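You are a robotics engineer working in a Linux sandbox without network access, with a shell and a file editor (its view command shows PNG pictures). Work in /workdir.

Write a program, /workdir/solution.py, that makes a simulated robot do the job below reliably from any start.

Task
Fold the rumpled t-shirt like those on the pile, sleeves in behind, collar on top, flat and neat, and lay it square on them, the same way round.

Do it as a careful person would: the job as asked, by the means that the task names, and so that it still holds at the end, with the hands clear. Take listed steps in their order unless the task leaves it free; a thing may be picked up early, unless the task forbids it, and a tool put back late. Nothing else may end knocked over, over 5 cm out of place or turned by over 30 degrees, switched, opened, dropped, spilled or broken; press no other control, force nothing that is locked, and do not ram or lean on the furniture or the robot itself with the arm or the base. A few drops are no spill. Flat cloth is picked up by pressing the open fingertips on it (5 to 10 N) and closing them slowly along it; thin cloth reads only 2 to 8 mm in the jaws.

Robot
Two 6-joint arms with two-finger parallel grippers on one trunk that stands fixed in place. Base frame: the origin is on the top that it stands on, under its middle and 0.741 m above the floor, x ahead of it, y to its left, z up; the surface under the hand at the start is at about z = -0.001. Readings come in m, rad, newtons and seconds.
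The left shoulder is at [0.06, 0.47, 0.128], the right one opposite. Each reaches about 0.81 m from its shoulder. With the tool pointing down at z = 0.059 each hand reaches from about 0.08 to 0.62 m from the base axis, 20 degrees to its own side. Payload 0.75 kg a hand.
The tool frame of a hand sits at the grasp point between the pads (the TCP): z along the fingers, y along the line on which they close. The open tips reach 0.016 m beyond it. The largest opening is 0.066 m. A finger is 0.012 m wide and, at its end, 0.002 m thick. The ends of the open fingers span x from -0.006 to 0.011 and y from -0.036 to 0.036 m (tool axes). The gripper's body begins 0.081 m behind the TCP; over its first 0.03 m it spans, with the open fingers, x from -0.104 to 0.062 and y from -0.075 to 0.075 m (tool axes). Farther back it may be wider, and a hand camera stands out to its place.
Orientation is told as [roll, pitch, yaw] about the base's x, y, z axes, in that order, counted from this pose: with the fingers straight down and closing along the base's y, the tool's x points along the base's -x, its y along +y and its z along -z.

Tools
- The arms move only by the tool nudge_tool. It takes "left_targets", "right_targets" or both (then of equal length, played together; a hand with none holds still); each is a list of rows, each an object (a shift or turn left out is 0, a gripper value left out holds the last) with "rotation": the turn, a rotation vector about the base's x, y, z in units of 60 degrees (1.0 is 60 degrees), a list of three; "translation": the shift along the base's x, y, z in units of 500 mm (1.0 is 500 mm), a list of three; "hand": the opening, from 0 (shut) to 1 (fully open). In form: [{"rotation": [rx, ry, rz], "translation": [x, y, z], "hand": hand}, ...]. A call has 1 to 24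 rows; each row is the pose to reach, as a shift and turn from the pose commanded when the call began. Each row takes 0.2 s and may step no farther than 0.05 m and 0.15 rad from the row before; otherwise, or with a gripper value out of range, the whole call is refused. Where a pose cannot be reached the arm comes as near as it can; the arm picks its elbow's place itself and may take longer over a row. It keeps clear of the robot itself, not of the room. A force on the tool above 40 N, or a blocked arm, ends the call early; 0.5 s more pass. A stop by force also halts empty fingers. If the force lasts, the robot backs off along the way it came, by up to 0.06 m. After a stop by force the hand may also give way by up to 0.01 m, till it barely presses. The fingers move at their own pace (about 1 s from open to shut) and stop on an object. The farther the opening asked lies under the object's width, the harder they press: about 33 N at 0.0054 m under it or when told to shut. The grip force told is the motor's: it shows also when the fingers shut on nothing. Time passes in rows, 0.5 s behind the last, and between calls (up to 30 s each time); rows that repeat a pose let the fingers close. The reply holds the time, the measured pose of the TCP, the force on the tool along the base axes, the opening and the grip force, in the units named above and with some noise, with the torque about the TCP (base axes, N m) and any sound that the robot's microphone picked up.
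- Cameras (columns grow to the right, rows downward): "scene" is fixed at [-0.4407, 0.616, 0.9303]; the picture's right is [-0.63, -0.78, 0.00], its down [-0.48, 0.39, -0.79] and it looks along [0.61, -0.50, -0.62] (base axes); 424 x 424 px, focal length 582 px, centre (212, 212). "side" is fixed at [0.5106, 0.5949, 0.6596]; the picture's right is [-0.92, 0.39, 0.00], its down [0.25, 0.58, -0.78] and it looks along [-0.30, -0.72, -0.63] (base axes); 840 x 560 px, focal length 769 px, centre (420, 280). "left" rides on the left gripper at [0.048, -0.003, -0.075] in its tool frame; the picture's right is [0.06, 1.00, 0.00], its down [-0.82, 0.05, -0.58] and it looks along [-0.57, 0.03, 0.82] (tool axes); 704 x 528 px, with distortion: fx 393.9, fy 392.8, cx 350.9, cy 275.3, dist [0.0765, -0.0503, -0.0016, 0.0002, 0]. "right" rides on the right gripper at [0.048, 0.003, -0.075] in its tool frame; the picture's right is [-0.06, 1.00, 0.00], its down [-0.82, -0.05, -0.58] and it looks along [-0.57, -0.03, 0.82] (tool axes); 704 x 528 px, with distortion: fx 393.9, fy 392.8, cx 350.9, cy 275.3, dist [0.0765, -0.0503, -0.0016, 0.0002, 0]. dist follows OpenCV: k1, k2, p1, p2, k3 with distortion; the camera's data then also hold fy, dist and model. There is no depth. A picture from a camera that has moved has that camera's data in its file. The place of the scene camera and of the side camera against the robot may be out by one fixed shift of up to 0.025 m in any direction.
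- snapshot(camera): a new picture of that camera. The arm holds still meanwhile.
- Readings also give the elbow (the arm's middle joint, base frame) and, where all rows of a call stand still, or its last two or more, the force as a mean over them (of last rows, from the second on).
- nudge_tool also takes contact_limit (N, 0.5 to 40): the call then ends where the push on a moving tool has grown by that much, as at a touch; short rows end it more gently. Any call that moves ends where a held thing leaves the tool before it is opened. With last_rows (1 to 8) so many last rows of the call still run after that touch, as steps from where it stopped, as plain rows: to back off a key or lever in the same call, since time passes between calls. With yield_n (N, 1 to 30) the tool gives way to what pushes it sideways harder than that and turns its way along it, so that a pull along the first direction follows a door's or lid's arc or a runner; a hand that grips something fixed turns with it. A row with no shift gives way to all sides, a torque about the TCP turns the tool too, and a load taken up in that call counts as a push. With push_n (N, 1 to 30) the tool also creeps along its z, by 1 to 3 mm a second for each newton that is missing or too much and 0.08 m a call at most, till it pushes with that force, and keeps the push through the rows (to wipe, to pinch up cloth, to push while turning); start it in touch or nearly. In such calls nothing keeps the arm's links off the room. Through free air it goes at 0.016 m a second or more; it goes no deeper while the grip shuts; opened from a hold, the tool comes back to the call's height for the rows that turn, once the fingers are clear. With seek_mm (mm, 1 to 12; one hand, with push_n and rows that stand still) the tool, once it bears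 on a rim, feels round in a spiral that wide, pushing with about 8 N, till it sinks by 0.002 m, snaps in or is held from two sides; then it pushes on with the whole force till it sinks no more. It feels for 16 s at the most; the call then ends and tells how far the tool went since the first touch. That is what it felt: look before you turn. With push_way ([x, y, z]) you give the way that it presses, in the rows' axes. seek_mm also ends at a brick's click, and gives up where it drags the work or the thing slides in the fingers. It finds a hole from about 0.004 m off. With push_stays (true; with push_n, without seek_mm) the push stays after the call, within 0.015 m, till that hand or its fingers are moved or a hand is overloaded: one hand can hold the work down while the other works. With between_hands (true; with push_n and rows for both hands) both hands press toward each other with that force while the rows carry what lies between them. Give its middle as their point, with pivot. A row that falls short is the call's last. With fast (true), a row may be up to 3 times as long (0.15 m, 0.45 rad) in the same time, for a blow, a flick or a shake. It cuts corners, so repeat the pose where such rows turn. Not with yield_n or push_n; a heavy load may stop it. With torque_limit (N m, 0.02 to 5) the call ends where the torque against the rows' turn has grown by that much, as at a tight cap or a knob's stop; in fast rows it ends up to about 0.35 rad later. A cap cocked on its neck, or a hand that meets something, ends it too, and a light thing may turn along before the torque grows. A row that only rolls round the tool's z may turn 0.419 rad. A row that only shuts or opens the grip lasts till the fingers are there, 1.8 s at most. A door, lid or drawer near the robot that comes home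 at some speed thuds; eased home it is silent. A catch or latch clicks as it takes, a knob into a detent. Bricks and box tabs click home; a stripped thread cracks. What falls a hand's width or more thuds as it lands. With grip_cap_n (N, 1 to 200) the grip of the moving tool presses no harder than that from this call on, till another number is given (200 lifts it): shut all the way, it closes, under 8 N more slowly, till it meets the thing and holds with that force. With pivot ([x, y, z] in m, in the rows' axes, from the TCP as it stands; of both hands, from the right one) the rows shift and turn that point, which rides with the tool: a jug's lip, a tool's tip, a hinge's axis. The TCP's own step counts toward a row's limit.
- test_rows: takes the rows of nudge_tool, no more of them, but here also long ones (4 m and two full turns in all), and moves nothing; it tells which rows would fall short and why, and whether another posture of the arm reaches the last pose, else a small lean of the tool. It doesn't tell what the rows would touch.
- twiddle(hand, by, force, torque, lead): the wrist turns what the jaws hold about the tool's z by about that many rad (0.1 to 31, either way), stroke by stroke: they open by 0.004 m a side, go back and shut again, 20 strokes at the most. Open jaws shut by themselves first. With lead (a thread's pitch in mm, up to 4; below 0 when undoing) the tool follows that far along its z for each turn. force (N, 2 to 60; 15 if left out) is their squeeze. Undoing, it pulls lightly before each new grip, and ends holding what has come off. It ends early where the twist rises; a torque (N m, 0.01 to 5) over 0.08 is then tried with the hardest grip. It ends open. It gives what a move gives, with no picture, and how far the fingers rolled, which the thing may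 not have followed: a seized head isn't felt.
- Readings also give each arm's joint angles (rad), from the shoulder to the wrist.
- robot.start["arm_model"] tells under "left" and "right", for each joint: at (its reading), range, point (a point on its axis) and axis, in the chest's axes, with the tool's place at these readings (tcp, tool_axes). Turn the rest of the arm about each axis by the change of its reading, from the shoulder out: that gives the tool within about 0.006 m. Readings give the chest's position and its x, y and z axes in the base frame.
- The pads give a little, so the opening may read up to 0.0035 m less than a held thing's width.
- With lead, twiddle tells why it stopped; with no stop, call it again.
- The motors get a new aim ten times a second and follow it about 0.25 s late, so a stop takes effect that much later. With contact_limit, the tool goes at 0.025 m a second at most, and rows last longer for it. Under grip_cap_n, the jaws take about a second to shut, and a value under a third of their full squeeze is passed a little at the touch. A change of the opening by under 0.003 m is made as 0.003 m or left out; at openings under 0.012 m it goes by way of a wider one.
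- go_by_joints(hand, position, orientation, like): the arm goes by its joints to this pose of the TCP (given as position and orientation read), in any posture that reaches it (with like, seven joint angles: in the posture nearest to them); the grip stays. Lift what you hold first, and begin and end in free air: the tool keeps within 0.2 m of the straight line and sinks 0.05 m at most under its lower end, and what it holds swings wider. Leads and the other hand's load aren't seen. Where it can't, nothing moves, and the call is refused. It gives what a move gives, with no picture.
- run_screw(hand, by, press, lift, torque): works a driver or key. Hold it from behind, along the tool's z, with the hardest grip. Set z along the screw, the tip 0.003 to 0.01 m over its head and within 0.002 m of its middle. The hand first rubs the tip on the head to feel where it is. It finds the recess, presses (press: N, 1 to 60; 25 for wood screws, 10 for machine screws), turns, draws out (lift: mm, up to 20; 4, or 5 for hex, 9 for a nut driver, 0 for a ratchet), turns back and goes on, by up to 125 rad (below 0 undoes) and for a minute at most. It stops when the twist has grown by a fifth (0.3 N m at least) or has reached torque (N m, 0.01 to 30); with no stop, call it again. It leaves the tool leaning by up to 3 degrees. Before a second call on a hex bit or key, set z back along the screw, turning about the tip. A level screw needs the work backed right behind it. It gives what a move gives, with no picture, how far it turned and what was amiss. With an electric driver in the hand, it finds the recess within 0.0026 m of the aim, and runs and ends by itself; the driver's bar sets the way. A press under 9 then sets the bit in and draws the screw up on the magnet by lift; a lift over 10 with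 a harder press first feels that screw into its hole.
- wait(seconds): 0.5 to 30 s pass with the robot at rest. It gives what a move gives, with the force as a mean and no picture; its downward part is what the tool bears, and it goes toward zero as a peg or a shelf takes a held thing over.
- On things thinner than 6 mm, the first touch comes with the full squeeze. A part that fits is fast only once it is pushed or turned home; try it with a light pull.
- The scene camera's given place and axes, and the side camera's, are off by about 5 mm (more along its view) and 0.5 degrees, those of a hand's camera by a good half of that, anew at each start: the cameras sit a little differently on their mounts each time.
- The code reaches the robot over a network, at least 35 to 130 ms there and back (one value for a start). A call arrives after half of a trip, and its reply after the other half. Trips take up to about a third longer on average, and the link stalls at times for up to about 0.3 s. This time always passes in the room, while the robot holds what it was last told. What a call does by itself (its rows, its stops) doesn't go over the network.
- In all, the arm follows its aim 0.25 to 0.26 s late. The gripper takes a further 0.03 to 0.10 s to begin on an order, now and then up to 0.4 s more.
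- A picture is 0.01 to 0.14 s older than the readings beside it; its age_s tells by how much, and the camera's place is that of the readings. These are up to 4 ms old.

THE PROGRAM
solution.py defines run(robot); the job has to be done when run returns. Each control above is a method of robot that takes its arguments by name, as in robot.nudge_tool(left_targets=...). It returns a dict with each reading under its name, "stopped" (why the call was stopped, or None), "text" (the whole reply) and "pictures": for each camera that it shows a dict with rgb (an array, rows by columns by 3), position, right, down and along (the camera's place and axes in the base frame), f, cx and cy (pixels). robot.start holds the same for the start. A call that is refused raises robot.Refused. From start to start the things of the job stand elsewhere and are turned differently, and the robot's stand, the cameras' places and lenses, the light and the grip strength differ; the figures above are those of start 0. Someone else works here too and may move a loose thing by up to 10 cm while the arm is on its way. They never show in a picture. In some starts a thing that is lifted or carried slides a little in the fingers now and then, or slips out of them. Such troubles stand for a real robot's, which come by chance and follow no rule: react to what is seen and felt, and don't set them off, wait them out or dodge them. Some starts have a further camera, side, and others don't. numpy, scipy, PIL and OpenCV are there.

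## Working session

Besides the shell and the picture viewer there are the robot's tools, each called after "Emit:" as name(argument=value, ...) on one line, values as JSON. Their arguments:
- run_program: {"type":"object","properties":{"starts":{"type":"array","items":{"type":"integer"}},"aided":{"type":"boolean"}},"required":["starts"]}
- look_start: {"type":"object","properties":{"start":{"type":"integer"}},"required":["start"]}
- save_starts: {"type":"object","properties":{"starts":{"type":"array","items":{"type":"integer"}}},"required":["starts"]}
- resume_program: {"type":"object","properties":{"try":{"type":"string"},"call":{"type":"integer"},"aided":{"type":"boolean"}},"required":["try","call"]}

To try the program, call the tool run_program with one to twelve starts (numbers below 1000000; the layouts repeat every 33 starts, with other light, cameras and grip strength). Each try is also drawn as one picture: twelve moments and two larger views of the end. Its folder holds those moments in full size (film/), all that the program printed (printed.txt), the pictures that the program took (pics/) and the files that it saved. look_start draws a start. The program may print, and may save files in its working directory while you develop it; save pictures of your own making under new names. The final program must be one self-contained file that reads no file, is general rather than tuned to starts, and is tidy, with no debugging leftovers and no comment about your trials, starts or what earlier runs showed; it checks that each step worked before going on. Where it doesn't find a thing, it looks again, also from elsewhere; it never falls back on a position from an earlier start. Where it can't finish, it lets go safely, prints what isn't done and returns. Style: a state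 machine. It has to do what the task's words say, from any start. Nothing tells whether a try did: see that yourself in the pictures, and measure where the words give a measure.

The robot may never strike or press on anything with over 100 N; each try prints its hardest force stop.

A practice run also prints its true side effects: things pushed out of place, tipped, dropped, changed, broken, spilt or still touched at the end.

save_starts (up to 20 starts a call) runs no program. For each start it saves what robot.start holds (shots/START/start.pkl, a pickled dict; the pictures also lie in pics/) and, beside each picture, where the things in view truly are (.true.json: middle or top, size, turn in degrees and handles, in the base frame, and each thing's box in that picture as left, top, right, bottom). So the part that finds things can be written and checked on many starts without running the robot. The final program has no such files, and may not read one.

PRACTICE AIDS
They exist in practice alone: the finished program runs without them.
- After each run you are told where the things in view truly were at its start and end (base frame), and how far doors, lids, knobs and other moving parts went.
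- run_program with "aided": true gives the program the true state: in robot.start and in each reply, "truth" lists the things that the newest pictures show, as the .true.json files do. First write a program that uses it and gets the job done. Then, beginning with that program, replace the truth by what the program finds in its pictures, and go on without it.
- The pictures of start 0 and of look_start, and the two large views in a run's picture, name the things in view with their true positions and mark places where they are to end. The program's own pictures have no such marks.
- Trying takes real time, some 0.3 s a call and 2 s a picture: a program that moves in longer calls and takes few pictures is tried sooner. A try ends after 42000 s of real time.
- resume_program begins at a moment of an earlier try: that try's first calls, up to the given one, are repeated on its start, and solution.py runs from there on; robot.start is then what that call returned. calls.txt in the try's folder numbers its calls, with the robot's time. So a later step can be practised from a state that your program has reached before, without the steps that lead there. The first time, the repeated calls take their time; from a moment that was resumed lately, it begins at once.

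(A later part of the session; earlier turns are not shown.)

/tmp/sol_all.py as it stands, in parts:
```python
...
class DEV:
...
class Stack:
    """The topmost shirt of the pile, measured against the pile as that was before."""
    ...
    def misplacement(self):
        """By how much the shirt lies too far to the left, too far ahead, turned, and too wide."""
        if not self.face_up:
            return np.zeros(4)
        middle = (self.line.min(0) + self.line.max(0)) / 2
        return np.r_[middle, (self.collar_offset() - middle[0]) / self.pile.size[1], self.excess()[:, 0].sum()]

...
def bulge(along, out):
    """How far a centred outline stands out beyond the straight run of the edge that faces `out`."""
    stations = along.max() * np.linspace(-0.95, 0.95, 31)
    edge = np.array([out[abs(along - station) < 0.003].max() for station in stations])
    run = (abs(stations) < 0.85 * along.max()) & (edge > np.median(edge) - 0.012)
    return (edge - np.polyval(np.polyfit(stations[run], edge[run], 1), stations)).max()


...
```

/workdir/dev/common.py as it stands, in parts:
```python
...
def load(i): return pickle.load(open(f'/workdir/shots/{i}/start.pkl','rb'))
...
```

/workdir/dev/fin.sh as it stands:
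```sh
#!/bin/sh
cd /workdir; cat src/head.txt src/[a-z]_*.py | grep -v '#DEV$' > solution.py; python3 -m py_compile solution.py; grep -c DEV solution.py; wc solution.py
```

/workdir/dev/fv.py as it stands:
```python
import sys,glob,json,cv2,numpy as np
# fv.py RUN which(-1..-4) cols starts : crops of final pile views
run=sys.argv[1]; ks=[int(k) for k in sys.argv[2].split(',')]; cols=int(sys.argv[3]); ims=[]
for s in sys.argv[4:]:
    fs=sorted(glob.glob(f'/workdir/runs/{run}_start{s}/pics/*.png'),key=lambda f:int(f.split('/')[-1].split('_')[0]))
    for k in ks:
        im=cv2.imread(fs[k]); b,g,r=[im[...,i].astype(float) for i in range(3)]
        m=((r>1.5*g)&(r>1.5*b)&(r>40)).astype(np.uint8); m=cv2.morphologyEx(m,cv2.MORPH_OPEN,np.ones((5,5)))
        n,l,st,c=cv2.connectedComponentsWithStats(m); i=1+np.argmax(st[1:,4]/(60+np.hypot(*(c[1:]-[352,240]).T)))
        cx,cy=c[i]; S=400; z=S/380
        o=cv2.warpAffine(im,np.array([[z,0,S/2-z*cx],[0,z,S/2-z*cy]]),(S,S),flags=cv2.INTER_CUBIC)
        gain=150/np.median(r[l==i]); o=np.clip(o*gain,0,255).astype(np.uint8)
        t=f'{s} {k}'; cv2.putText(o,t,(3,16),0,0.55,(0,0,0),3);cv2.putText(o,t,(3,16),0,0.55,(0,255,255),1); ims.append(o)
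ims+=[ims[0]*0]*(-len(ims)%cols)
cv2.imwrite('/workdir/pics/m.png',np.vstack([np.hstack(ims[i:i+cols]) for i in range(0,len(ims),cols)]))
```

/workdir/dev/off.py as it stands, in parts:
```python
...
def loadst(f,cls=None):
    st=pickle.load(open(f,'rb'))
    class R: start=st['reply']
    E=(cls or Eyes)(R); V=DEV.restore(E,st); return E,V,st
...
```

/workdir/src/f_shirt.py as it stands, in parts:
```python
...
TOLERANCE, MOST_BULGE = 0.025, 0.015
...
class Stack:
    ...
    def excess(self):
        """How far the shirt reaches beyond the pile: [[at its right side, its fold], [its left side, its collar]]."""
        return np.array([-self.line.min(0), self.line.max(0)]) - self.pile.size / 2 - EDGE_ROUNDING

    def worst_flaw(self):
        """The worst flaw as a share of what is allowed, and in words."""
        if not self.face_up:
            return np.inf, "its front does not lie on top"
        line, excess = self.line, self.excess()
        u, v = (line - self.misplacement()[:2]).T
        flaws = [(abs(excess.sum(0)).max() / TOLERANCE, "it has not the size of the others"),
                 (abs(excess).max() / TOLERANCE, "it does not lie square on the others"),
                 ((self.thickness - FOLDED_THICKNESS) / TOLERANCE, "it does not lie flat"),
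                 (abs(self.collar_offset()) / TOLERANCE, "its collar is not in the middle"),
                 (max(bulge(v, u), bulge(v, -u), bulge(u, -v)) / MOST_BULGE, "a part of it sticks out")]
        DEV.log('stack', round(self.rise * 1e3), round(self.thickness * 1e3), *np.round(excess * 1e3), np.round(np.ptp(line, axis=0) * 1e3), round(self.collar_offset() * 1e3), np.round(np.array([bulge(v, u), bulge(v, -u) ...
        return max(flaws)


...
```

View /workdir/pics/m.png

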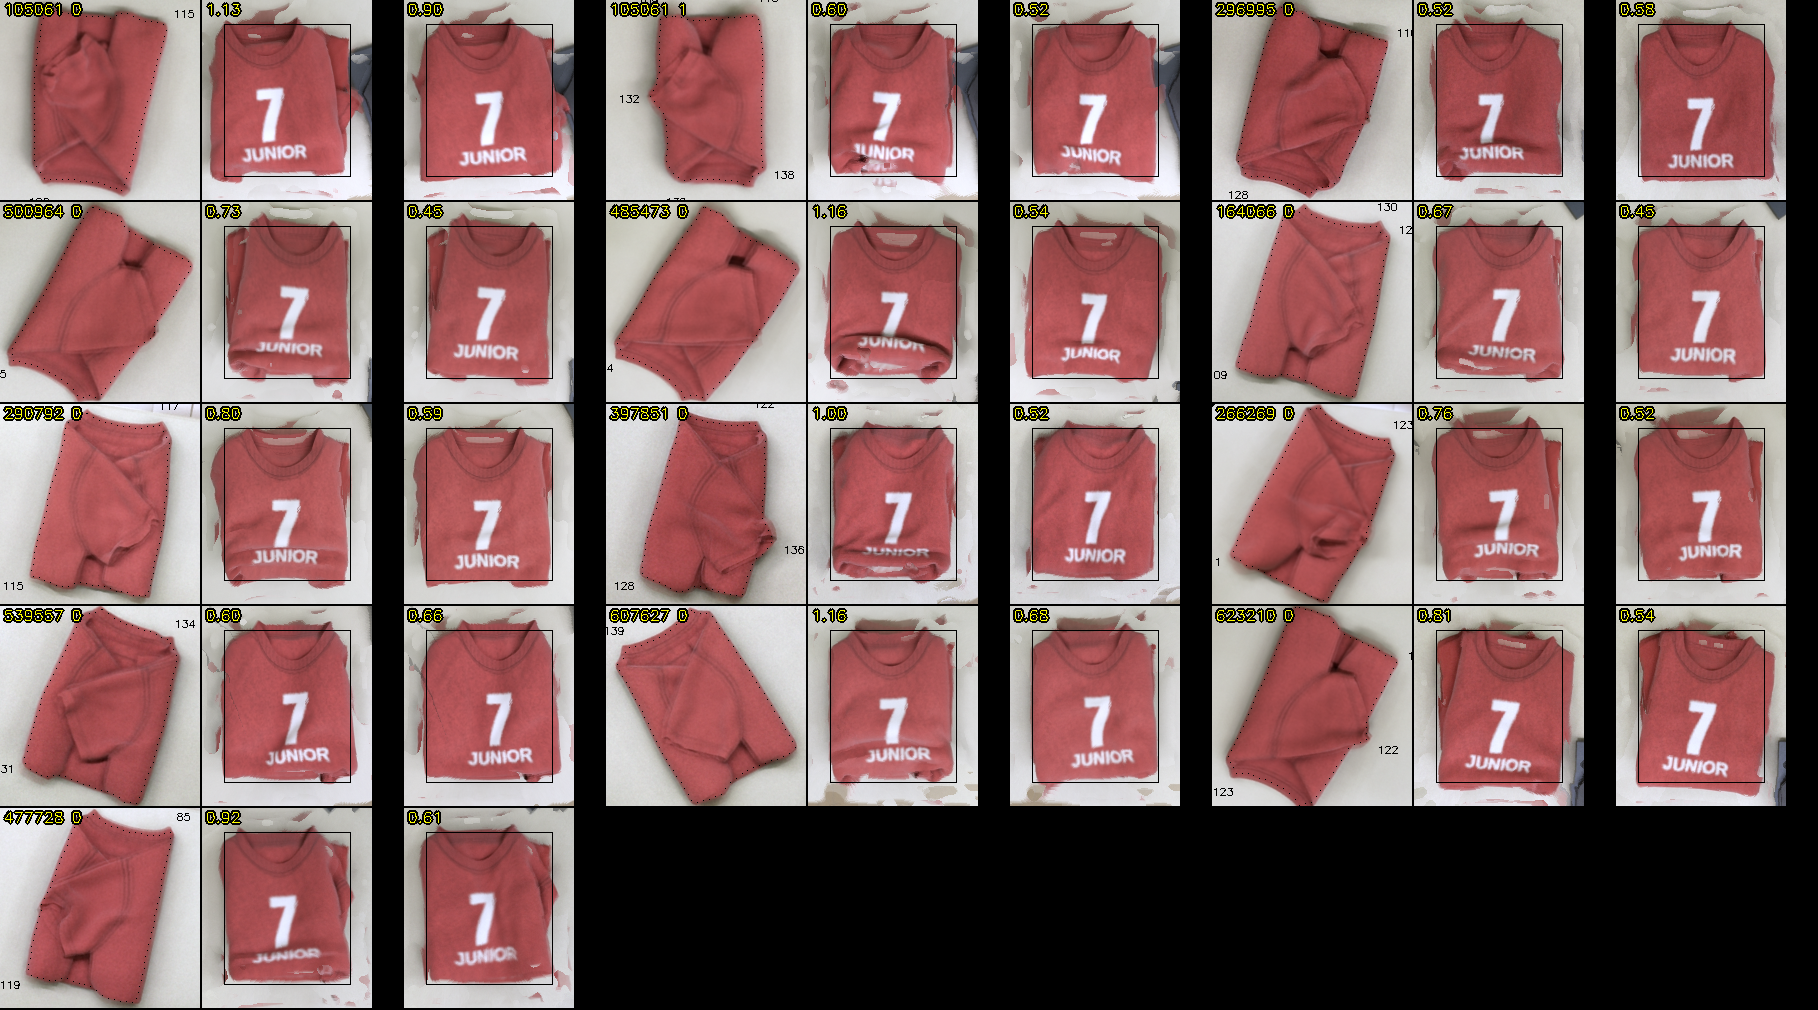

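```bash
cd /workdir; cmp solution.py runs/098_start105061/solution.py && echo same_as_run; sed -n '/    def hover/,/^class Memory/p' solution.py | head -170; python3 - <<'E'
import glob,json
d='/workdir/runs/098_start105061'
fs=[f for f in sorted(glob.glob(d+'/pics/*.png'),key=lambda f:int(f.split('/')[-1].split('_')[0])) if '/000_' not in f]
calls=[l.split() for l in open(d+'/calls.txt') if l[0].isdigit()]
k=0; out=[]
for c in calls:
    if c[3]=='snapshot':
        f=fs[k]; k+=1; n=int(f.split('/')[-1].split('_')[0]); z=json.load(open(f[:-4]+'.json'))['position'][2]; t=f'[{n} z{z:.2f} call{c[0]}]'
    else: t=c[3][0]+c[1]
    if k and (244<=n<=261 or 481<=n<=493 or 564<=n<=573): out.append(t)
print(' '.join(out))
E
```

```text
same_as_run
    def hover(self, plan):
        self.rest([arm for arm in self.arms if arm not in [reach.arm for reach in plan]])
        self.travel({r.arm: r.joints[0] for r in plan}, hand=plan[0].hold.opening / FULL_OPENING)

    def pinch(self, plan):
        """Press the fingertips on the cloth, more firmly after a miss, and shut them. Tells whether every hand has cloth."""
        arms = [reach.arm for reach in plan]
        self.play({r.arm: [(r.joints[0] + f * (r.joints[1] - r.joints[0]), r.arm.hand) for f in (0.45, 0.75, 0.9, 1)]
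                   for r in plan})
        self.play({r.arm: [(r.joints[1], r.arm.hand)] * 7 for r in plan},
                  push_n=PRESS + 2 * min(self.misses, 2), push_way=[0, 0, -1])
        self.play({arm: [(arm.joints, 0.0)] for arm in arms})
        # Jaws that meet a thick bunch squeeze only gently, till they are shut a second time from nearly closed.
        weak = [arm for arm in arms if self.reply[arm.name + "_finger_force"] < 13 and self.opening(arm) < 0.0055]
        for hand in (0.09, 0.0) if weak else ():
            self.play({arm: [(arm.joints, hand)] for arm in weak})
        self.misses = 0 if self.holding(arms) else self.misses + 1
        return not self.misses

    def holding(self, arms):
        return all(self.opening(arm) > THINNEST_GRIP for arm in arms)

    def carry(self, plan):
        """Follow the tracks. Tells whether the cloth is still held at their end."""
        for reach in plan:
            if reach.hold.trail is not None:
                reach.allow_for(self.opening(reach.arm))
        arrived = self.play({r.arm: [(q, 0.0) for q in r.joints[2:]] for r in plan})
        return arrived and self.holding([r.arm for r in plan])

    def press(self, plan):
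        """Follow the tracks with empty, open fingers."""
        self.hover(plan)
        if not self.play({r.arm: [(q, 1.0) for q in r.joints[2:]] for r in plan}):
            self.play({r.arm: [(r.joints[0], 1.0)] for r in plan})
            raise Trouble("an arm was stopped")

    def let_go(self, arms, opening=0.02):
        hand = opening / FULL_OPENING
        paths = {}
        for arm in arms:
            place, axes = arm.pose
            paths[arm] = [(arm.joints, hand)]
            for back, rise in ((0.02, 0.0), (0.04, 0.005), (0.05, 0.04)):
                q = arm.inverse(place + rise * UP - back * axes[:, 2], axes)
                clear = q is not None and self.room.clearance(arm, q) > -0.005
                paths[arm].append((q if clear else paths[arm][-1][0], hand))
        self.play(paths)

    def withdraw(self):
        """Open the hands, and take them up and away."""
        busy = [arm for arm in self.arms if arm.hand < 1]
        if busy:
            self.let_go(busy, 0.03)
        self.rest(self.arms)


def effort(plan):
    return np.inf if plan is None else sum(reach.cost for reach in plan)


def spaced(corners, step=0.04):
    """Rows along a polyline of tracks' states."""
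    corners = np.asarray(corners, float)
    rows = [corners[0]]
    for a, b in zip(corners, corners[1:]):
        count = int(np.ceil(max(norm((b - a)[:3]) / step, norm((b - a)[3:]) / 0.14, 0.1)))
        rows += [a + k / count * (b - a) for k in range(1, count + 1)]
    return np.array(rows)


# ---------------------------------------------------------------- looking

# Camera place, spot faced and heading of the picture's top, for the left arm; mirrored for the right.
OVERVIEW = (((0.25, 0.25, 0.50), (0.22, 0.20), -2.1), ((0.12, 0.20, 0.48), (0.00, 0.20), -2.27),
            ((0.33, 0.17, 0.48), (0.40, 0.15), -1.57), ((0.27, 0.25, 0.47), (0.40, 0.22), -0.17))
WORK_AREA = ((-0.45, -0.7), (0.8, 0.7))
EYE_HEIGHT = 0.44


class Eyes(Hands):
    """Takes and joins the hand cameras' pictures."""

    def overview(self):
        self.rest(self.arms)
        views = []
        for eye, spot, top in OVERVIEW:
            self.travel({arm: eye_joints(arm, np.multiply(eye, [1, arm.side, 1]), at(spot, 0) * [1, arm.side, 1],
                                         top * arm.side) for arm in self.arms})
            views += [self.snapshot(arm) for arm in self.arms]
        self.rest(self.arms)
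        return views

    def views_of(self, arm, wishes):
        """Pictures for rows of (spot, camera height, turn of the picture)."""
        self.rest([self.other(arm)])
        views = []
        for xy, height, turn in wishes:
            q = self.vantage(arm, xy, height, turn * arm.side)
            if q is not None:
                self.travel({arm: q})
                views.append(self.snapshot(arm))
        return views

    def views_over(self, spots, axis, height):
        """Pictures from above some spots, each by the nearer arm, with their free middle along the heading `axis`."""
        views = []
        for arm in self.arms:
            wishes = [(xy, height, wrap(2 * (axis - arm.bearing(xy)) + arm.side) / 2 * arm.side - 0.5)
                      for xy in spots if (xy[1] > 0) == (arm is self.left)]
            if wishes:
                views += self.views_of(arm, wishes)
        return views

    def look(self, ends, height):
        """The shirt as it lies about two spots, with more pictures where a part of it is hidden."""
        axis = heading(ends[1] - ends[0])
        spots = [end + s * 0.06 * across(way(axis)) for end, order in zip(ends, (1, -1)) for s in (order, -order)]
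        views = self.views_over(spots, axis, EYE_HEIGHT)
        sight = Sight(views, self.room, height)
        for turn in (1.0, -1.0, 0.5):
            if norm(sight.centre - np.mean(ends, 0)) > 0.07:
                spots = ends = sight.ends()
            elif len(sight.unseen) > 25:
                spots = [sight.unseen[norm(sight.unseen - np.median(sight.unseen, 0)).argmin()]]
            else:
                break
            views += self.views_over(spots, axis + turn, EYE_HEIGHT)
            sight = Sight(views, self.room, height)
        self.rest(self.arms)
        return sight

    def still_lies(self, sight, reach):
        """Whether the cloth under a hovering hand lies as it was seen."""
        spot = reach.hold.track[0, :2]
        grid = Grid(spot - 0.07, spot + 0.07, 0.002)
        now = Mosaic([self.snapshot(reach.arm)], grid, self.room.table + sight.height, self.room.pile)
        before = sight.grid.sample(sight.mosaic.red.astype(np.float32), grid.points()) > 0.5
        changed = grow(now.seen & (now.red != before), -5)
        return changed.sum() * grid.step ** 2 < 4e-4

    def look_at_pile(self):
        pile = self.room.pile
        spots = [pile.frame(u, v) for u, v in ((0.05, 0.07), (-0.05, 0.07), (-0.05, -0.07), (0.05, -0.07))]
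        views = self.views_over(spots, heading(pile.up), 0.4)
        self.rest(self.arms)
        return views

    def measure_pile(self):
        """Find the pile again: from close by where it was, else in pictures of the whole table. Tells whether it was."""
        before, views = self.room.pile, self.look_at_pile()
        pile = find_pile(views, before.top, before)
        if pile is None or norm(pile.centre - before.centre) > 0.03:
            pile = find_pile(views + self.overview(), before.top, before)
        self.room.pile = pile or before
        return pile is not None

    def map_room(self, views):
        mosaic = Mosaic(views, Grid(*WORK_AREA, 0.004), self.room.table)
        edges = find_edges(mosaic)
        self.room.edges = [(normal, offset) for normal, offset, _ in edges]
        self.room.walls = [(normal, offset) for normal, offset, wall in edges if wall]
        points = mosaic.grid.points()
        return points[grow(mosaic.red, -2) & (self.room.on_table(points) > 0) & (abs(points[..., 1]) < 0.55)]

    def survey(self):
        """Find the table and the pile, and calibrate the arms on what lies there."""
        views = self.overview()
        cloth = self.map_room(views)
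        if len(cloth) < 500:
[245 z0.40 call209] n409.8 [247 z0.40 call211] n412.1 n417.5 [251 z0.13 call214] [252 z0.15 call215] n419.2 n421.2 n422.6 n424.8 n427.6 g428.5 g429.3 n434.1 [261 z0.43 call224] n435.5 [481 z0.43 call431] n854.6 [483 z0.43 call433] n858.5 n862.1 [486 z0.15 call436] [487 z0.16 call437] n863.7 n866.5 n870.9 [491 z0.44 call441] n872.2 [493 z0.44 call443] n875.9 n879.7 [564 z0.43 call511] n1029.4 n1033.2 [567 z0.15 call514] n1034.7 n1037.5 n1040.9 [571 z0.43 call518] n1042.3 [573 z0.43 call520] n1044.2
```

```bash
cd /workdir/dev && grep -n "MOST_BULGE" ../src/*.py; cat > bul.py <<'E'
from off import *
DEV.quiet=True
R=[]
for f in sorted(glob.glob('/workdir/runs/09[078]_*/st99.pkl')):
    E,V,st=loadst(f); S=Stack(V,E.room.pile)
    u,v=(S.line-S.misplacement()[:2]).T
    R.append((f.split('/')[-2],np.round([1e3*bulge(v,u),1e3*bulge(v,-u),1e3*bulge(u,-v)],1),S.line))
R.sort(key=lambda r:-r[1][:2].max())
for r in R: print(r[0],r[1])
pickle.dump(R,open('/tmp/bul.pkl','wb'))
E
timeout 570 python3 bul.py
```

```text
../src/f_shirt.py:16:TOLERANCE, MOST_BULGE = 0.025, 0.015
../src/f_shirt.py:303:                 (max(bulge(v, u), bulge(v, -u), bulge(u, -v)) / MOST_BULGE, "a part of it sticks out")]
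090_start1876 [12.6  2.3  7. ]
098_start477728 [2.2 9.1 4.9]
097_start5561 [8.1 2.6 3.3]
097_start18341 [7.7 4.  4.6]
090_start9748 [7.4 2.2 8.3]
097_start1728 [4.6 6.4 2.4]
090_start7459 [ 6.3  3.7 10.1]
098_start290792 [5.9 1.7 6.9]
090_start1372 [3.2 5.3 5. ]
097_start825 [5.3 2.3 2.6]
098_start500964 [5.3 1.8 4.3]
090_start7844 [5.1 3.7 5.7]
098_start296995 [2.5 5.1 5.9]
090_start4101 [1.5 5.  6.4]
090_start2617 [3.4 4.8 5.7]
097_start2274 [4.7 1.8 2.9]
090_start9467 [2.7 4.6 6. ]
098_start485473 [2.8 4.6 7.7]
097_start4730 [2.2 4.4 3.1]
098_start539557 [4.4 1.2 7.6]
090_start2233 [3.2 3.9 7.7]
090_start8916 [ 1.4  3.7 11.7]
097_start6368 [1.9 3.7 7.9]
098_start164066 [3.6 3.2 5.4]
097_start3568 [3.3 2.6 4.1]
097_start25643 [3.2 2.3 6. ]
097_start6852 [3.2 2.5 2.9]
098_start105061 [3.2 3.  7.2]
098_start266269 [3.1 3.2 5.9]
098_start397851 [1.7 3.2 5. ]
098_start607627 [3.1 1.5 5.7]
097_start13234 [2.9 1.7 4. ]
090_start7483 [2.8 2.4 5.6]
097_start6451 [2.8 2.5 2.2]
098_start623210 [2.6 2.7 5.1]
090_start5613 [2.6 1.3 8.6]
```

```bash
cd /workdir && python3 - <<'E'
f='/workdir/src/f_shirt.py'; s=open(f).read()
s=s.replace("TOLERANCE, MOST_BULGE = 0.025, 0.015\n","TOLERANCE, MOST_BULGE = 0.025, 0.015\n# The pile beneath fills the outline's sides, so only this share of what sticks out there shows as a bulge.\nSHOWN_AT_SIDES = 0.6\n")
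s=s.replace("""        flaws = [(abs(excess.sum(0))""","""        sticking_out = max(bulge(v, u) / SHOWN_AT_SIDES, bulge(v, -u) / SHOWN_AT_SIDES, bulge(u, -v))
        flaws = [(abs(excess.sum(0))""")
s=s.replace("(max(bulge(v, u), bulge(v, -u), bulge(u, -v)) / MOST_BULGE,","(sticking_out / MOST_BULGE,")
open(f,'w').write(s)
E
sh dev/fin.sh; diff dev/solution_098.py solution.py; cp solution.py dev/solution_099.py
cd dev; cat > chk.py <<'E'
from off import *
DEV.quiet=True
for s in ('098_start477728','097_start5561','097_start1728','098_start290792'):
    E,V,st=loadst(f'/workdir/runs/{s}/st99.pkl'); print(s,Stack(V,E.room.pile).worst_flaw())
E
python3 chk.py; cmp ../solution.py solution_099.py && echo clean; python3 -c "print([n%33 for n in (407028,477991,352491,140112,387329,656251,297471,498051,612494,712820,811817,910826)])"
```

```text
0
  2166  13111 106477 solution.py
1130a1131,1132
> # The pile beneath fills the outline's sides, so only this share of what sticks out there shows as a bulge.
> SHOWN_AT_SIDES = 0.6
1411a1414
>         sticking_out = max(bulge(v, u) / SHOWN_AT_SIDES, bulge(v, -u) / SHOWN_AT_SIDES, bulge(u, -v))
1416c1419
<                  (max(bulge(v, u), bulge(v, -u), bulge(u, -v)) / MOST_BULGE, "a part of it sticks out")]
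---
>                  (sticking_out / MOST_BULGE, "a part of it sticks out")]
098_start477728 (np.float64(1.0152168351645896), 'a part of it sticks out')
097_start5561 (np.float64(0.8995202134333569), 'a part of it sticks out')
097_start1728 (np.float64(0.7117262495409872), 'a part of it sticks out')
098_start290792 (np.float64(0.6607790808168951), 'a part of it sticks out')
clean
[6, 19, 18, 27, 8, 13, 9, 15, 14, 20, 17, 26]
```

Emit:
run_program(starts=[407028,477991,352491,140112,387329,656251,297471,498051,612494,712820,811817,910826])

```text
start 407028: the program ran to its end; ended at 686 s after 354 calls; force stops 0; side effects: none; picture: runs/099_start407028/film.png
truly, at the start (base frame, m): red t-shirt middle [0.157, 0.155, 0.019], its own corners (two of the hem, then the upper outer ends) [[0.104, 0.136, 0.0], [0.161, 0.16, -0.001], [0.184, 0.09, -0.002], [0.123, 0.273, -0.001]], the middle of its top edge [0.206, 0.186, -0.001], 22% lying open; folded red t-shirt middle [0.105, -0.216, 0.028], turned -88.0 degrees; folded red t-shirt middle [0.118, -0.207, 0.007], turned -90.0 degrees
truly, at the end (base frame, m): red t-shirt middle [0.09, -0.224, 0.051], its own corners (two of the hem, then the upper outer ends) [[0.156, -0.178, 0.055], [0.18, -0.249, 0.053], [0.101, -0.27, 0.04], [0.117, -0.258, 0.063]], the middle of its top edge [0.219, -0.208, 0.041], 27% lying open; folded red t-shirt middle [0.105, -0.216, 0.028], turned -88.0 degrees; folded red t-shirt middle [0.118, -0.207, 0.007], turned -90.0 degrees
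Done in 13 moves: the t-shirt is within 1.1 cm of the pile's size and 1.0 cm of its edges, its collar 1.3 cm from the middle.

start 477991: the program ran to its end; ended at 547 s after 274 calls; force stops 0; side effects: none; picture: runs/099_start477991/film.png
truly, at the start (base frame, m): red t-shirt middle [0.109, -0.125, 0.02], its own corners (two of the hem, then the upper outer ends) [[0.16, -0.101, 0.001], [0.105, -0.131, 0.0], [0.077, -0.063, -0.001], [0.154, -0.24, 0.0]], the middle of its top edge [0.064, -0.16, 0.0], 22% lying open
truly, at the end (base frame, m): red t-shirt middle [0.064, 0.233, 0.051], its own corners (two of the hem, then the upper outer ends) [[0.018, 0.14, 0.048], [-0.018, 0.222, 0.045], [0.042, 0.27, 0.042], [0.036, 0.208, 0.041]], the middle of its top edge [-0.043, 0.172, 0.042], 30% lying open; folded red t-shirt middle [0.045, 0.231, 0.03], turned 119.0 degrees; folded red t-shirt middle [0.039, 0.216, 0.008], turned 116.0 degrees
Done in 9 moves: the t-shirt is within 1.0 cm of the pile's size and 0.8 cm of its edges, its collar 0.2 cm from the middle.

start 352491: the program ran to its end; ended at 518 s after 258 calls; force stops 0; side effects: none; picture: runs/099_start352491/film.png
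truly, at the start (base frame, m): red t-shirt middle [0.217, -0.127, 0.018], its own corners (two of the hem, then the upper outer ends) [[0.27, -0.112, -0.001], [0.212, -0.132, -0.002], [0.195, -0.061, -0.003], [0.242, -0.248, -0.002]], the middle of its top edge [0.166, -0.155, -0.002], 22% lying open; folded red t-shirt middle [0.186, 0.2, 0.028], turned 82.0 degrees; folded red t-shirt middle [0.176, 0.203, 0.006], turned 80.0 degrees
truly, at the end (base frame, m): red t-shirt middle [0.197, 0.201, 0.049], its own corners (two of the hem, then the upper outer ends) [[0.102, 0.163, 0.046], [0.131, 0.262, 0.052], [0.217, 0.245, 0.041], [0.168, 0.211, 0.039]], the middle of its top edge [0.078, 0.214, 0.04], 29% lying open; folded red t-shirt middle [0.186, 0.2, 0.028], turned 82.0 degrees; folded red t-shirt middle [0.176, 0.203, 0.006], turned 80.0 degrees
Done in 8 moves: the t-shirt is within 0.9 cm of the pile's size and 0.5 cm of its edges, its collar 0.4 cm from the middle.

start 140112: the program ran to its end; ended at 648 s after 357 calls; force stops 0; side effects: none; picture: runs/099_start140112/film.png
truly, at the start (base frame, m): red t-shirt middle [0.204, 0.09, 0.016], its own corners (two of the hem, then the upper outer ends) [[0.152, 0.071, -0.003], [0.208, 0.096, -0.004], [0.232, 0.026, -0.005], [0.167, 0.208, -0.004]], the middle of its top edge [0.252, 0.122, -0.004], 22% lying open; folded red t-shirt middle [0.201, -0.237, 0.025], turned -112.0 degrees; folded red t-shirt middle [0.211, -0.242, 0.004], turned -114.0 degrees
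truly, at the end (base frame, m): red t-shirt middle [0.185, -0.226, 0.046], its own corners (two of the hem, then the upper outer ends) [[0.275, -0.199, 0.052], [0.243, -0.254, 0.043], [0.207, -0.225, 0.043], [0.246, -0.219, 0.036]], the middle of its top edge [0.304, -0.268, 0.037], 30% lying open; folded red t-shirt middle [0.202, -0.237, 0.025], turned -112.0 degrees; folded red t-shirt middle [0.211, -0.242, 0.004], turned -114.0 degrees
Done in 13 moves: the t-shirt is within 0.1 cm of the pile's size and 0.5 cm of its edges, its collar 0.5 cm from the middle.

start 387329: the program ran to its end; ended at 667 s after 338 calls; force stops 0; side effects: none; picture: runs/099_start387329/film.png
truly, at the start (base frame, m): red t-shirt middle [0.175, 0.022, 0.012], its own corners (two of the hem, then the upper outer ends) [[0.119, 0.021, -0.006], [0.181, 0.026, -0.008], [0.18, -0.048, -0.008], [0.18, 0.145, -0.008]], the middle of its top edge [0.231, 0.036, -0.007], 22% lying open; folded red t-shirt middle [0.075, -0.239, 0.022], turned -107.0 degrees; folded red t-shirt middle [0.085, -0.242, 0.001], turned -110.0 degrees
truly, at the end (base frame, m): red t-shirt middle [0.069, -0.231, 0.044], its own corners (two of the hem, then the upper outer ends) [[0.149, -0.228, 0.048], [0.137, -0.276, 0.041], [0.064, -0.206, 0.033], [0.073, -0.281, 0.044]], the middle of its top edge [0.187, -0.264, 0.039], 27% lying open; folded red t-shirt middle [0.075, -0.238, 0.022], turned -107.0 degrees; folded red t-shirt middle [0.085, -0.242, 0.001], turned -110.0 degrees
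Done in 12 moves: the t-shirt is within 0.9 cm of the pile's size and 0.8 cm of its edges, its collar 0.6 cm from the middle.

start 656251: the program ran to its end; ended at 632 s after 334 calls; force stops 0; side effects: none; picture: runs/099_start656251/film.png
truly, at the start (base frame, m): red t-shirt middle [0.165, -0.119, 0.014], its own corners (two of the hem, then the upper outer ends) [[0.22, -0.125, -0.005], [0.158, -0.122, -0.006], [0.168, -0.049, -0.007], [0.143, -0.24, -0.006]], the middle of its top edge [0.107, -0.125, -0.006], 22% lying open
truly, at the end (base frame, m): red t-shirt middle [0.143, 0.169, 0.045], its own corners (two of the hem, then the upper outer ends) [[0.074, 0.112, 0.044], [0.059, 0.194, 0.046], [0.127, 0.232, 0.035], [0.083, 0.164, 0.035]], the middle of its top edge [0.02, 0.148, 0.036], 29% lying open; folded red t-shirt middle [0.133, 0.17, 0.023], turned 99.0 degrees; folded red t-shirt middle [0.122, 0.16, 0.002], turned 97.0 degrees
Done in 12 moves: the t-shirt is within 1.4 cm of the pile's size and 1.0 cm of its edges, its collar 0.2 cm from the middle.

start 297471: the program ran to its end; ended at 755 s after 386 calls; force stops 0; side effects: none; picture: runs/099_start297471/film.png
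truly, at the start (base frame, m): red t-shirt middle [0.259, 0.078, 0.016], its own corners (two of the hem, then the upper outer ends) [[0.206, 0.06, -0.003], [0.263, 0.083, -0.004], [0.284, 0.012, -0.005], [0.227, 0.197, -0.004]], the middle of its top edge [0.308, 0.107, -0.004], 22% lying open; folded red t-shirt middle [0.279, -0.26, 0.026], turned -80.0 degrees; folded red t-shirt middle [0.29, -0.248, 0.004], turned -83.0 degrees
truly, at the end (base frame, m): red t-shirt middle [0.26, -0.256, 0.047], its own corners (two of the hem, then the upper outer ends) [[0.334, -0.203, 0.047], [0.341, -0.289, 0.051], [0.284, -0.295, 0.037], [0.302, -0.262, 0.048]], the middle of its top edge [0.386, -0.247, 0.038], 28% lying open; folded red t-shirt middle [0.279, -0.26, 0.026], turned -80.0 degrees; folded red t-shirt middle [0.29, -0.248, 0.004], turned -83.0 degrees
Done in 14 moves: the t-shirt is within 0.3 cm of the pile's size and 0.7 cm of its edges, its collar 0.5 cm from the middle.

start 498051: the program ran to its end; ended at 536 s after 275 calls; force stops 0; side effects: none; picture: runs/099_start498051/film.png
truly, at the start (base frame, m): red t-shirt middle [0.167, -0.22, 0.015], its own corners (two of the hem, then the upper outer ends) [[0.208, -0.182, -0.003], [0.165, -0.227, -0.005], [0.117, -0.171, -0.005], [0.245, -0.315, -0.005]], the middle of its top edge [0.135, -0.268, -0.004], 22% lying open; folded red t-shirt middle [0.297, 0.152, 0.025], turned 76.0 degrees; folded red t-shirt middle [0.288, 0.156, 0.004], turned 74.0 degrees
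truly, at the end (base frame, m): red t-shirt middle [0.311, 0.146, 0.048], its own corners (two of the hem, then the upper outer ends) [[0.225, 0.157, 0.045], [0.248, 0.203, 0.043], [0.285, 0.176, 0.036], [0.334, 0.098, 0.036]], the middle of its top edge [0.19, 0.179, 0.036], 28% lying open; folded red t-shirt middle [0.297, 0.152, 0.025], turned 76.0 degrees; folded red t-shirt middle [0.288, 0.156, 0.004], turned 74.0 degrees
Done in 9 moves: the t-shirt is within 1.0 cm of the pile's size and 0.6 cm of its edges, its collar 0.1 cm from the middle.

start 612494: the program ran to its end; ended at 523 s after 261 calls; force stops 0; side effects: none; picture: runs/099_start612494/film.png
truly, at the start (base frame, m): red t-shirt middle [0.291, -0.051, 0.021], its own corners (two of the hem, then the upper outer ends) [[0.346, -0.053, 0.002], [0.284, -0.054, 0.001], [0.29, 0.019, 0.0], [0.276, -0.173, 0.001]], the middle of its top edge [0.234, -0.06, 0.001], 22% lying open; folded red t-shirt middle [0.248, 0.25, 0.03], turned 69.0 degrees; folded red t-shirt middle [0.238, 0.249, 0.009], turned 66.0 degrees
truly, at the end (base frame, m): red t-shirt middle [0.266, 0.25, 0.051], its own corners (two of the hem, then the upper outer ends) [[0.173, 0.235, 0.053], [0.198, 0.288, 0.042], [0.242, 0.233, 0.042], [0.243, 0.3, 0.054]], the middle of its top edge [0.151, 0.29, 0.043], 29% lying open; folded red t-shirt middle [0.248, 0.25, 0.03], turned 69.0 degrees; folded red t-shirt middle [0.238, 0.249, 0.009], turned 66.0 degrees
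Done in 8 moves: the t-shirt is within 0.1 cm of the pile's size and 0.6 cm of its edges, its collar 0.4 cm from the middle.

start 712820: the program ran to its end; ended at 580 s after 270 calls; force stops 0; side effects: none; picture: runs/099_start712820/film.png
truly, at the start (base frame, m): red t-shirt middle [0.178, -0.006, 0.013], its own corners (two of the hem, then the upper outer ends) [[0.234, 0.0, -0.006], [0.173, -0.011, -0.007], [0.167, 0.063, -0.008], [0.183, -0.129, -0.007]], the middle of its top edge [0.124, -0.025, -0.007], 22% lying open; folded red t-shirt middle [0.23, 0.214, 0.023], turned 50.0 degrees; folded red t-shirt middle [0.22, 0.212, 0.001], turned 48.0 degrees
truly, at the end (base frame, m): red t-shirt middle [0.237, 0.204, 0.044], its own corners (two of the hem, then the upper outer ends) [[0.178, 0.255, 0.035], [0.219, 0.3, 0.046], [0.182, 0.194, 0.046], [0.206, 0.18, 0.038]], the middle of its top edge [0.16, 0.297, 0.035], 28% lying open; folded red t-shirt middle [0.231, 0.216, 0.023], turned 48.0 degrees; folded red t-shirt middle [0.222, 0.215, 0.001], turned 46.0 degrees
Done in 8 moves: the t-shirt is within 0.5 cm of the pile's size and 0.5 cm of its edges, its collar 1.1 cm from the middle.

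start 811817: the program ran to its end; ended at 516 s after 276 calls; force stops 0; side effects: none; picture: runs/099_start811817/film.png
truly, at the start (base frame, m): red t-shirt middle [0.194, -0.159, 0.021], its own corners (two of the hem, then the upper outer ends) [[0.243, -0.132, 0.003], [0.191, -0.165, 0.001], [0.157, -0.099, 0.001], [0.246, -0.27, 0.001]], the middle of its top edge [0.151, -0.197, 0.002], 22% lying open; folded red t-shirt middle [0.279, 0.204, 0.031], turned 92.0 degrees; folded red t-shirt middle [0.267, 0.196, 0.01], turned 90.0 degrees
truly, at the end (base frame, m): red t-shirt middle [0.288, 0.199, 0.053], its own corners (two of the hem, then the upper outer ends) [[0.201, 0.144, 0.05], [0.205, 0.23, 0.054], [0.271, 0.259, 0.044], [0.271, 0.219, 0.053]], the middle of its top edge [0.167, 0.188, 0.043], 27% lying open; folded red t-shirt middle [0.279, 0.204, 0.031], turned 92.0 degrees; folded red t-shirt middle [0.267, 0.196, 0.01], turned 90.0 degrees
Done in 9 moves: the t-shirt is within 0.1 cm of the pile's size and 0.6 cm of its edges, its collar 0.3 cm from the middle.

start 910826: the program ran to its end; ended at 682 s after 344 calls; force stops 0; side effects: none; picture: runs/099_start910826/film.png
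truly, at the start (base frame, m): red t-shirt middle [0.206, -0.056, 0.015], its own corners (two of the hem, then the upper outer ends) [[0.158, -0.083, -0.003], [0.21, -0.049, -0.005], [0.244, -0.115, -0.005], [0.154, 0.056, -0.005]], the middle of its top edge [0.25, -0.017, -0.004], 22% lying open; folded red t-shirt middle [0.261, -0.314, 0.025], turned -117.0 degrees; folded red t-shirt middle [0.269, -0.311, 0.004], turned -120.0 degrees
truly, at the end (base frame, m): red t-shirt middle [0.249, -0.308, 0.047], its own corners (two of the hem, then the upper outer ends) [[0.342, -0.298, 0.039], [0.3, -0.379, 0.047], [0.238, -0.349, 0.037], [0.315, -0.303, 0.036]], the middle of its top edge [0.355, -0.38, 0.037], 29% lying open; folded red t-shirt middle [0.262, -0.318, 0.025], turned -118.0 degrees; folded red t-shirt middle [0.27, -0.315, 0.004], turned -120.0 degrees
Done in 12 moves: the t-shirt is within 1.2 cm of the pile's size and 1.1 cm of its edges, its collar 1.1 cm from the middle.
```

```bash
cd /workdir/dev; S="407028 477991 352491 140112 387329 656251 297471 498051 612494 712820 811817 910826"; for s in $S; do echo $s; done | OMP_NUM_THREADS=1 timeout 450 xargs -P 2 -n 1 python3 mkend.py 099 2>&1 | tail -20; python3 fv.py 099 -1 4 $S; cp ../pics/m.png ../pics/fv099.png; python3 hm.py 6 $(for s in $S; do echo ../runs/099_start$s/st99.pkl; done); cp ../pics/m.png ../pics/hm099.png
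```

```text
477991 -0.005 [0.045 0.228] (np.float64(0.43999999999999995), 'it does not lie flat') [ 2.  4.  8. -5.] 32
407028 -0.005 [ 0.104 -0.214] (np.float64(0.7826399038586548), 'a part of it sticks out') [10.  8. -7.  6.] 34
352491 -0.005 [0.187 0.2  ] (np.float64(0.43999999999999995), 'it does not lie flat') [ 4. -3.  2. -4.] 32
140112 -0.005 [ 0.203 -0.233] (np.float64(0.29698623274819946), 'a part of it sticks out') [-0.  5. -1. -7.] 28
387329 -0.005 [ 0.079 -0.237] (np.float64(0.45004045880616933), 'a part of it sticks out') [ -7. -10.  -2.   1.] 24
656251 -0.005 [0.137 0.17 ] (np.float64(0.6876906439250985), 'a part of it sticks out') [ 3. -7.  9.  1.] 28
498051 -0.005 [0.294 0.15 ] (np.float64(0.7155957625132018), 'a part of it sticks out') [ 6. -3.  5. -4.] 34
297471 -0.005 [ 0.274 -0.257] (np.float64(0.6471015239553316), 'a part of it sticks out') [-7.  1.  3. -5.] 30
612494 -0.005 [0.25  0.248] (np.float64(0.43999999999999995), 'it does not lie flat') [ 6.  2. -6. -1.] 32
712820 -0.005 [0.23  0.212] (np.float64(0.4606363970049225), 'its collar is not in the middle') [-3. -7.  1. -3.] 26
811817 -0.005 [0.278 0.2  ] (np.float64(0.7471416195267006), 'a part of it sticks out') [-4. -5.  7.  8.] 38
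910826 -0.005 [ 0.256 -0.316] (np.float64(0.6113877519242794), 'a part of it sticks out') [ 2. -2. 10. -2.] 26
```

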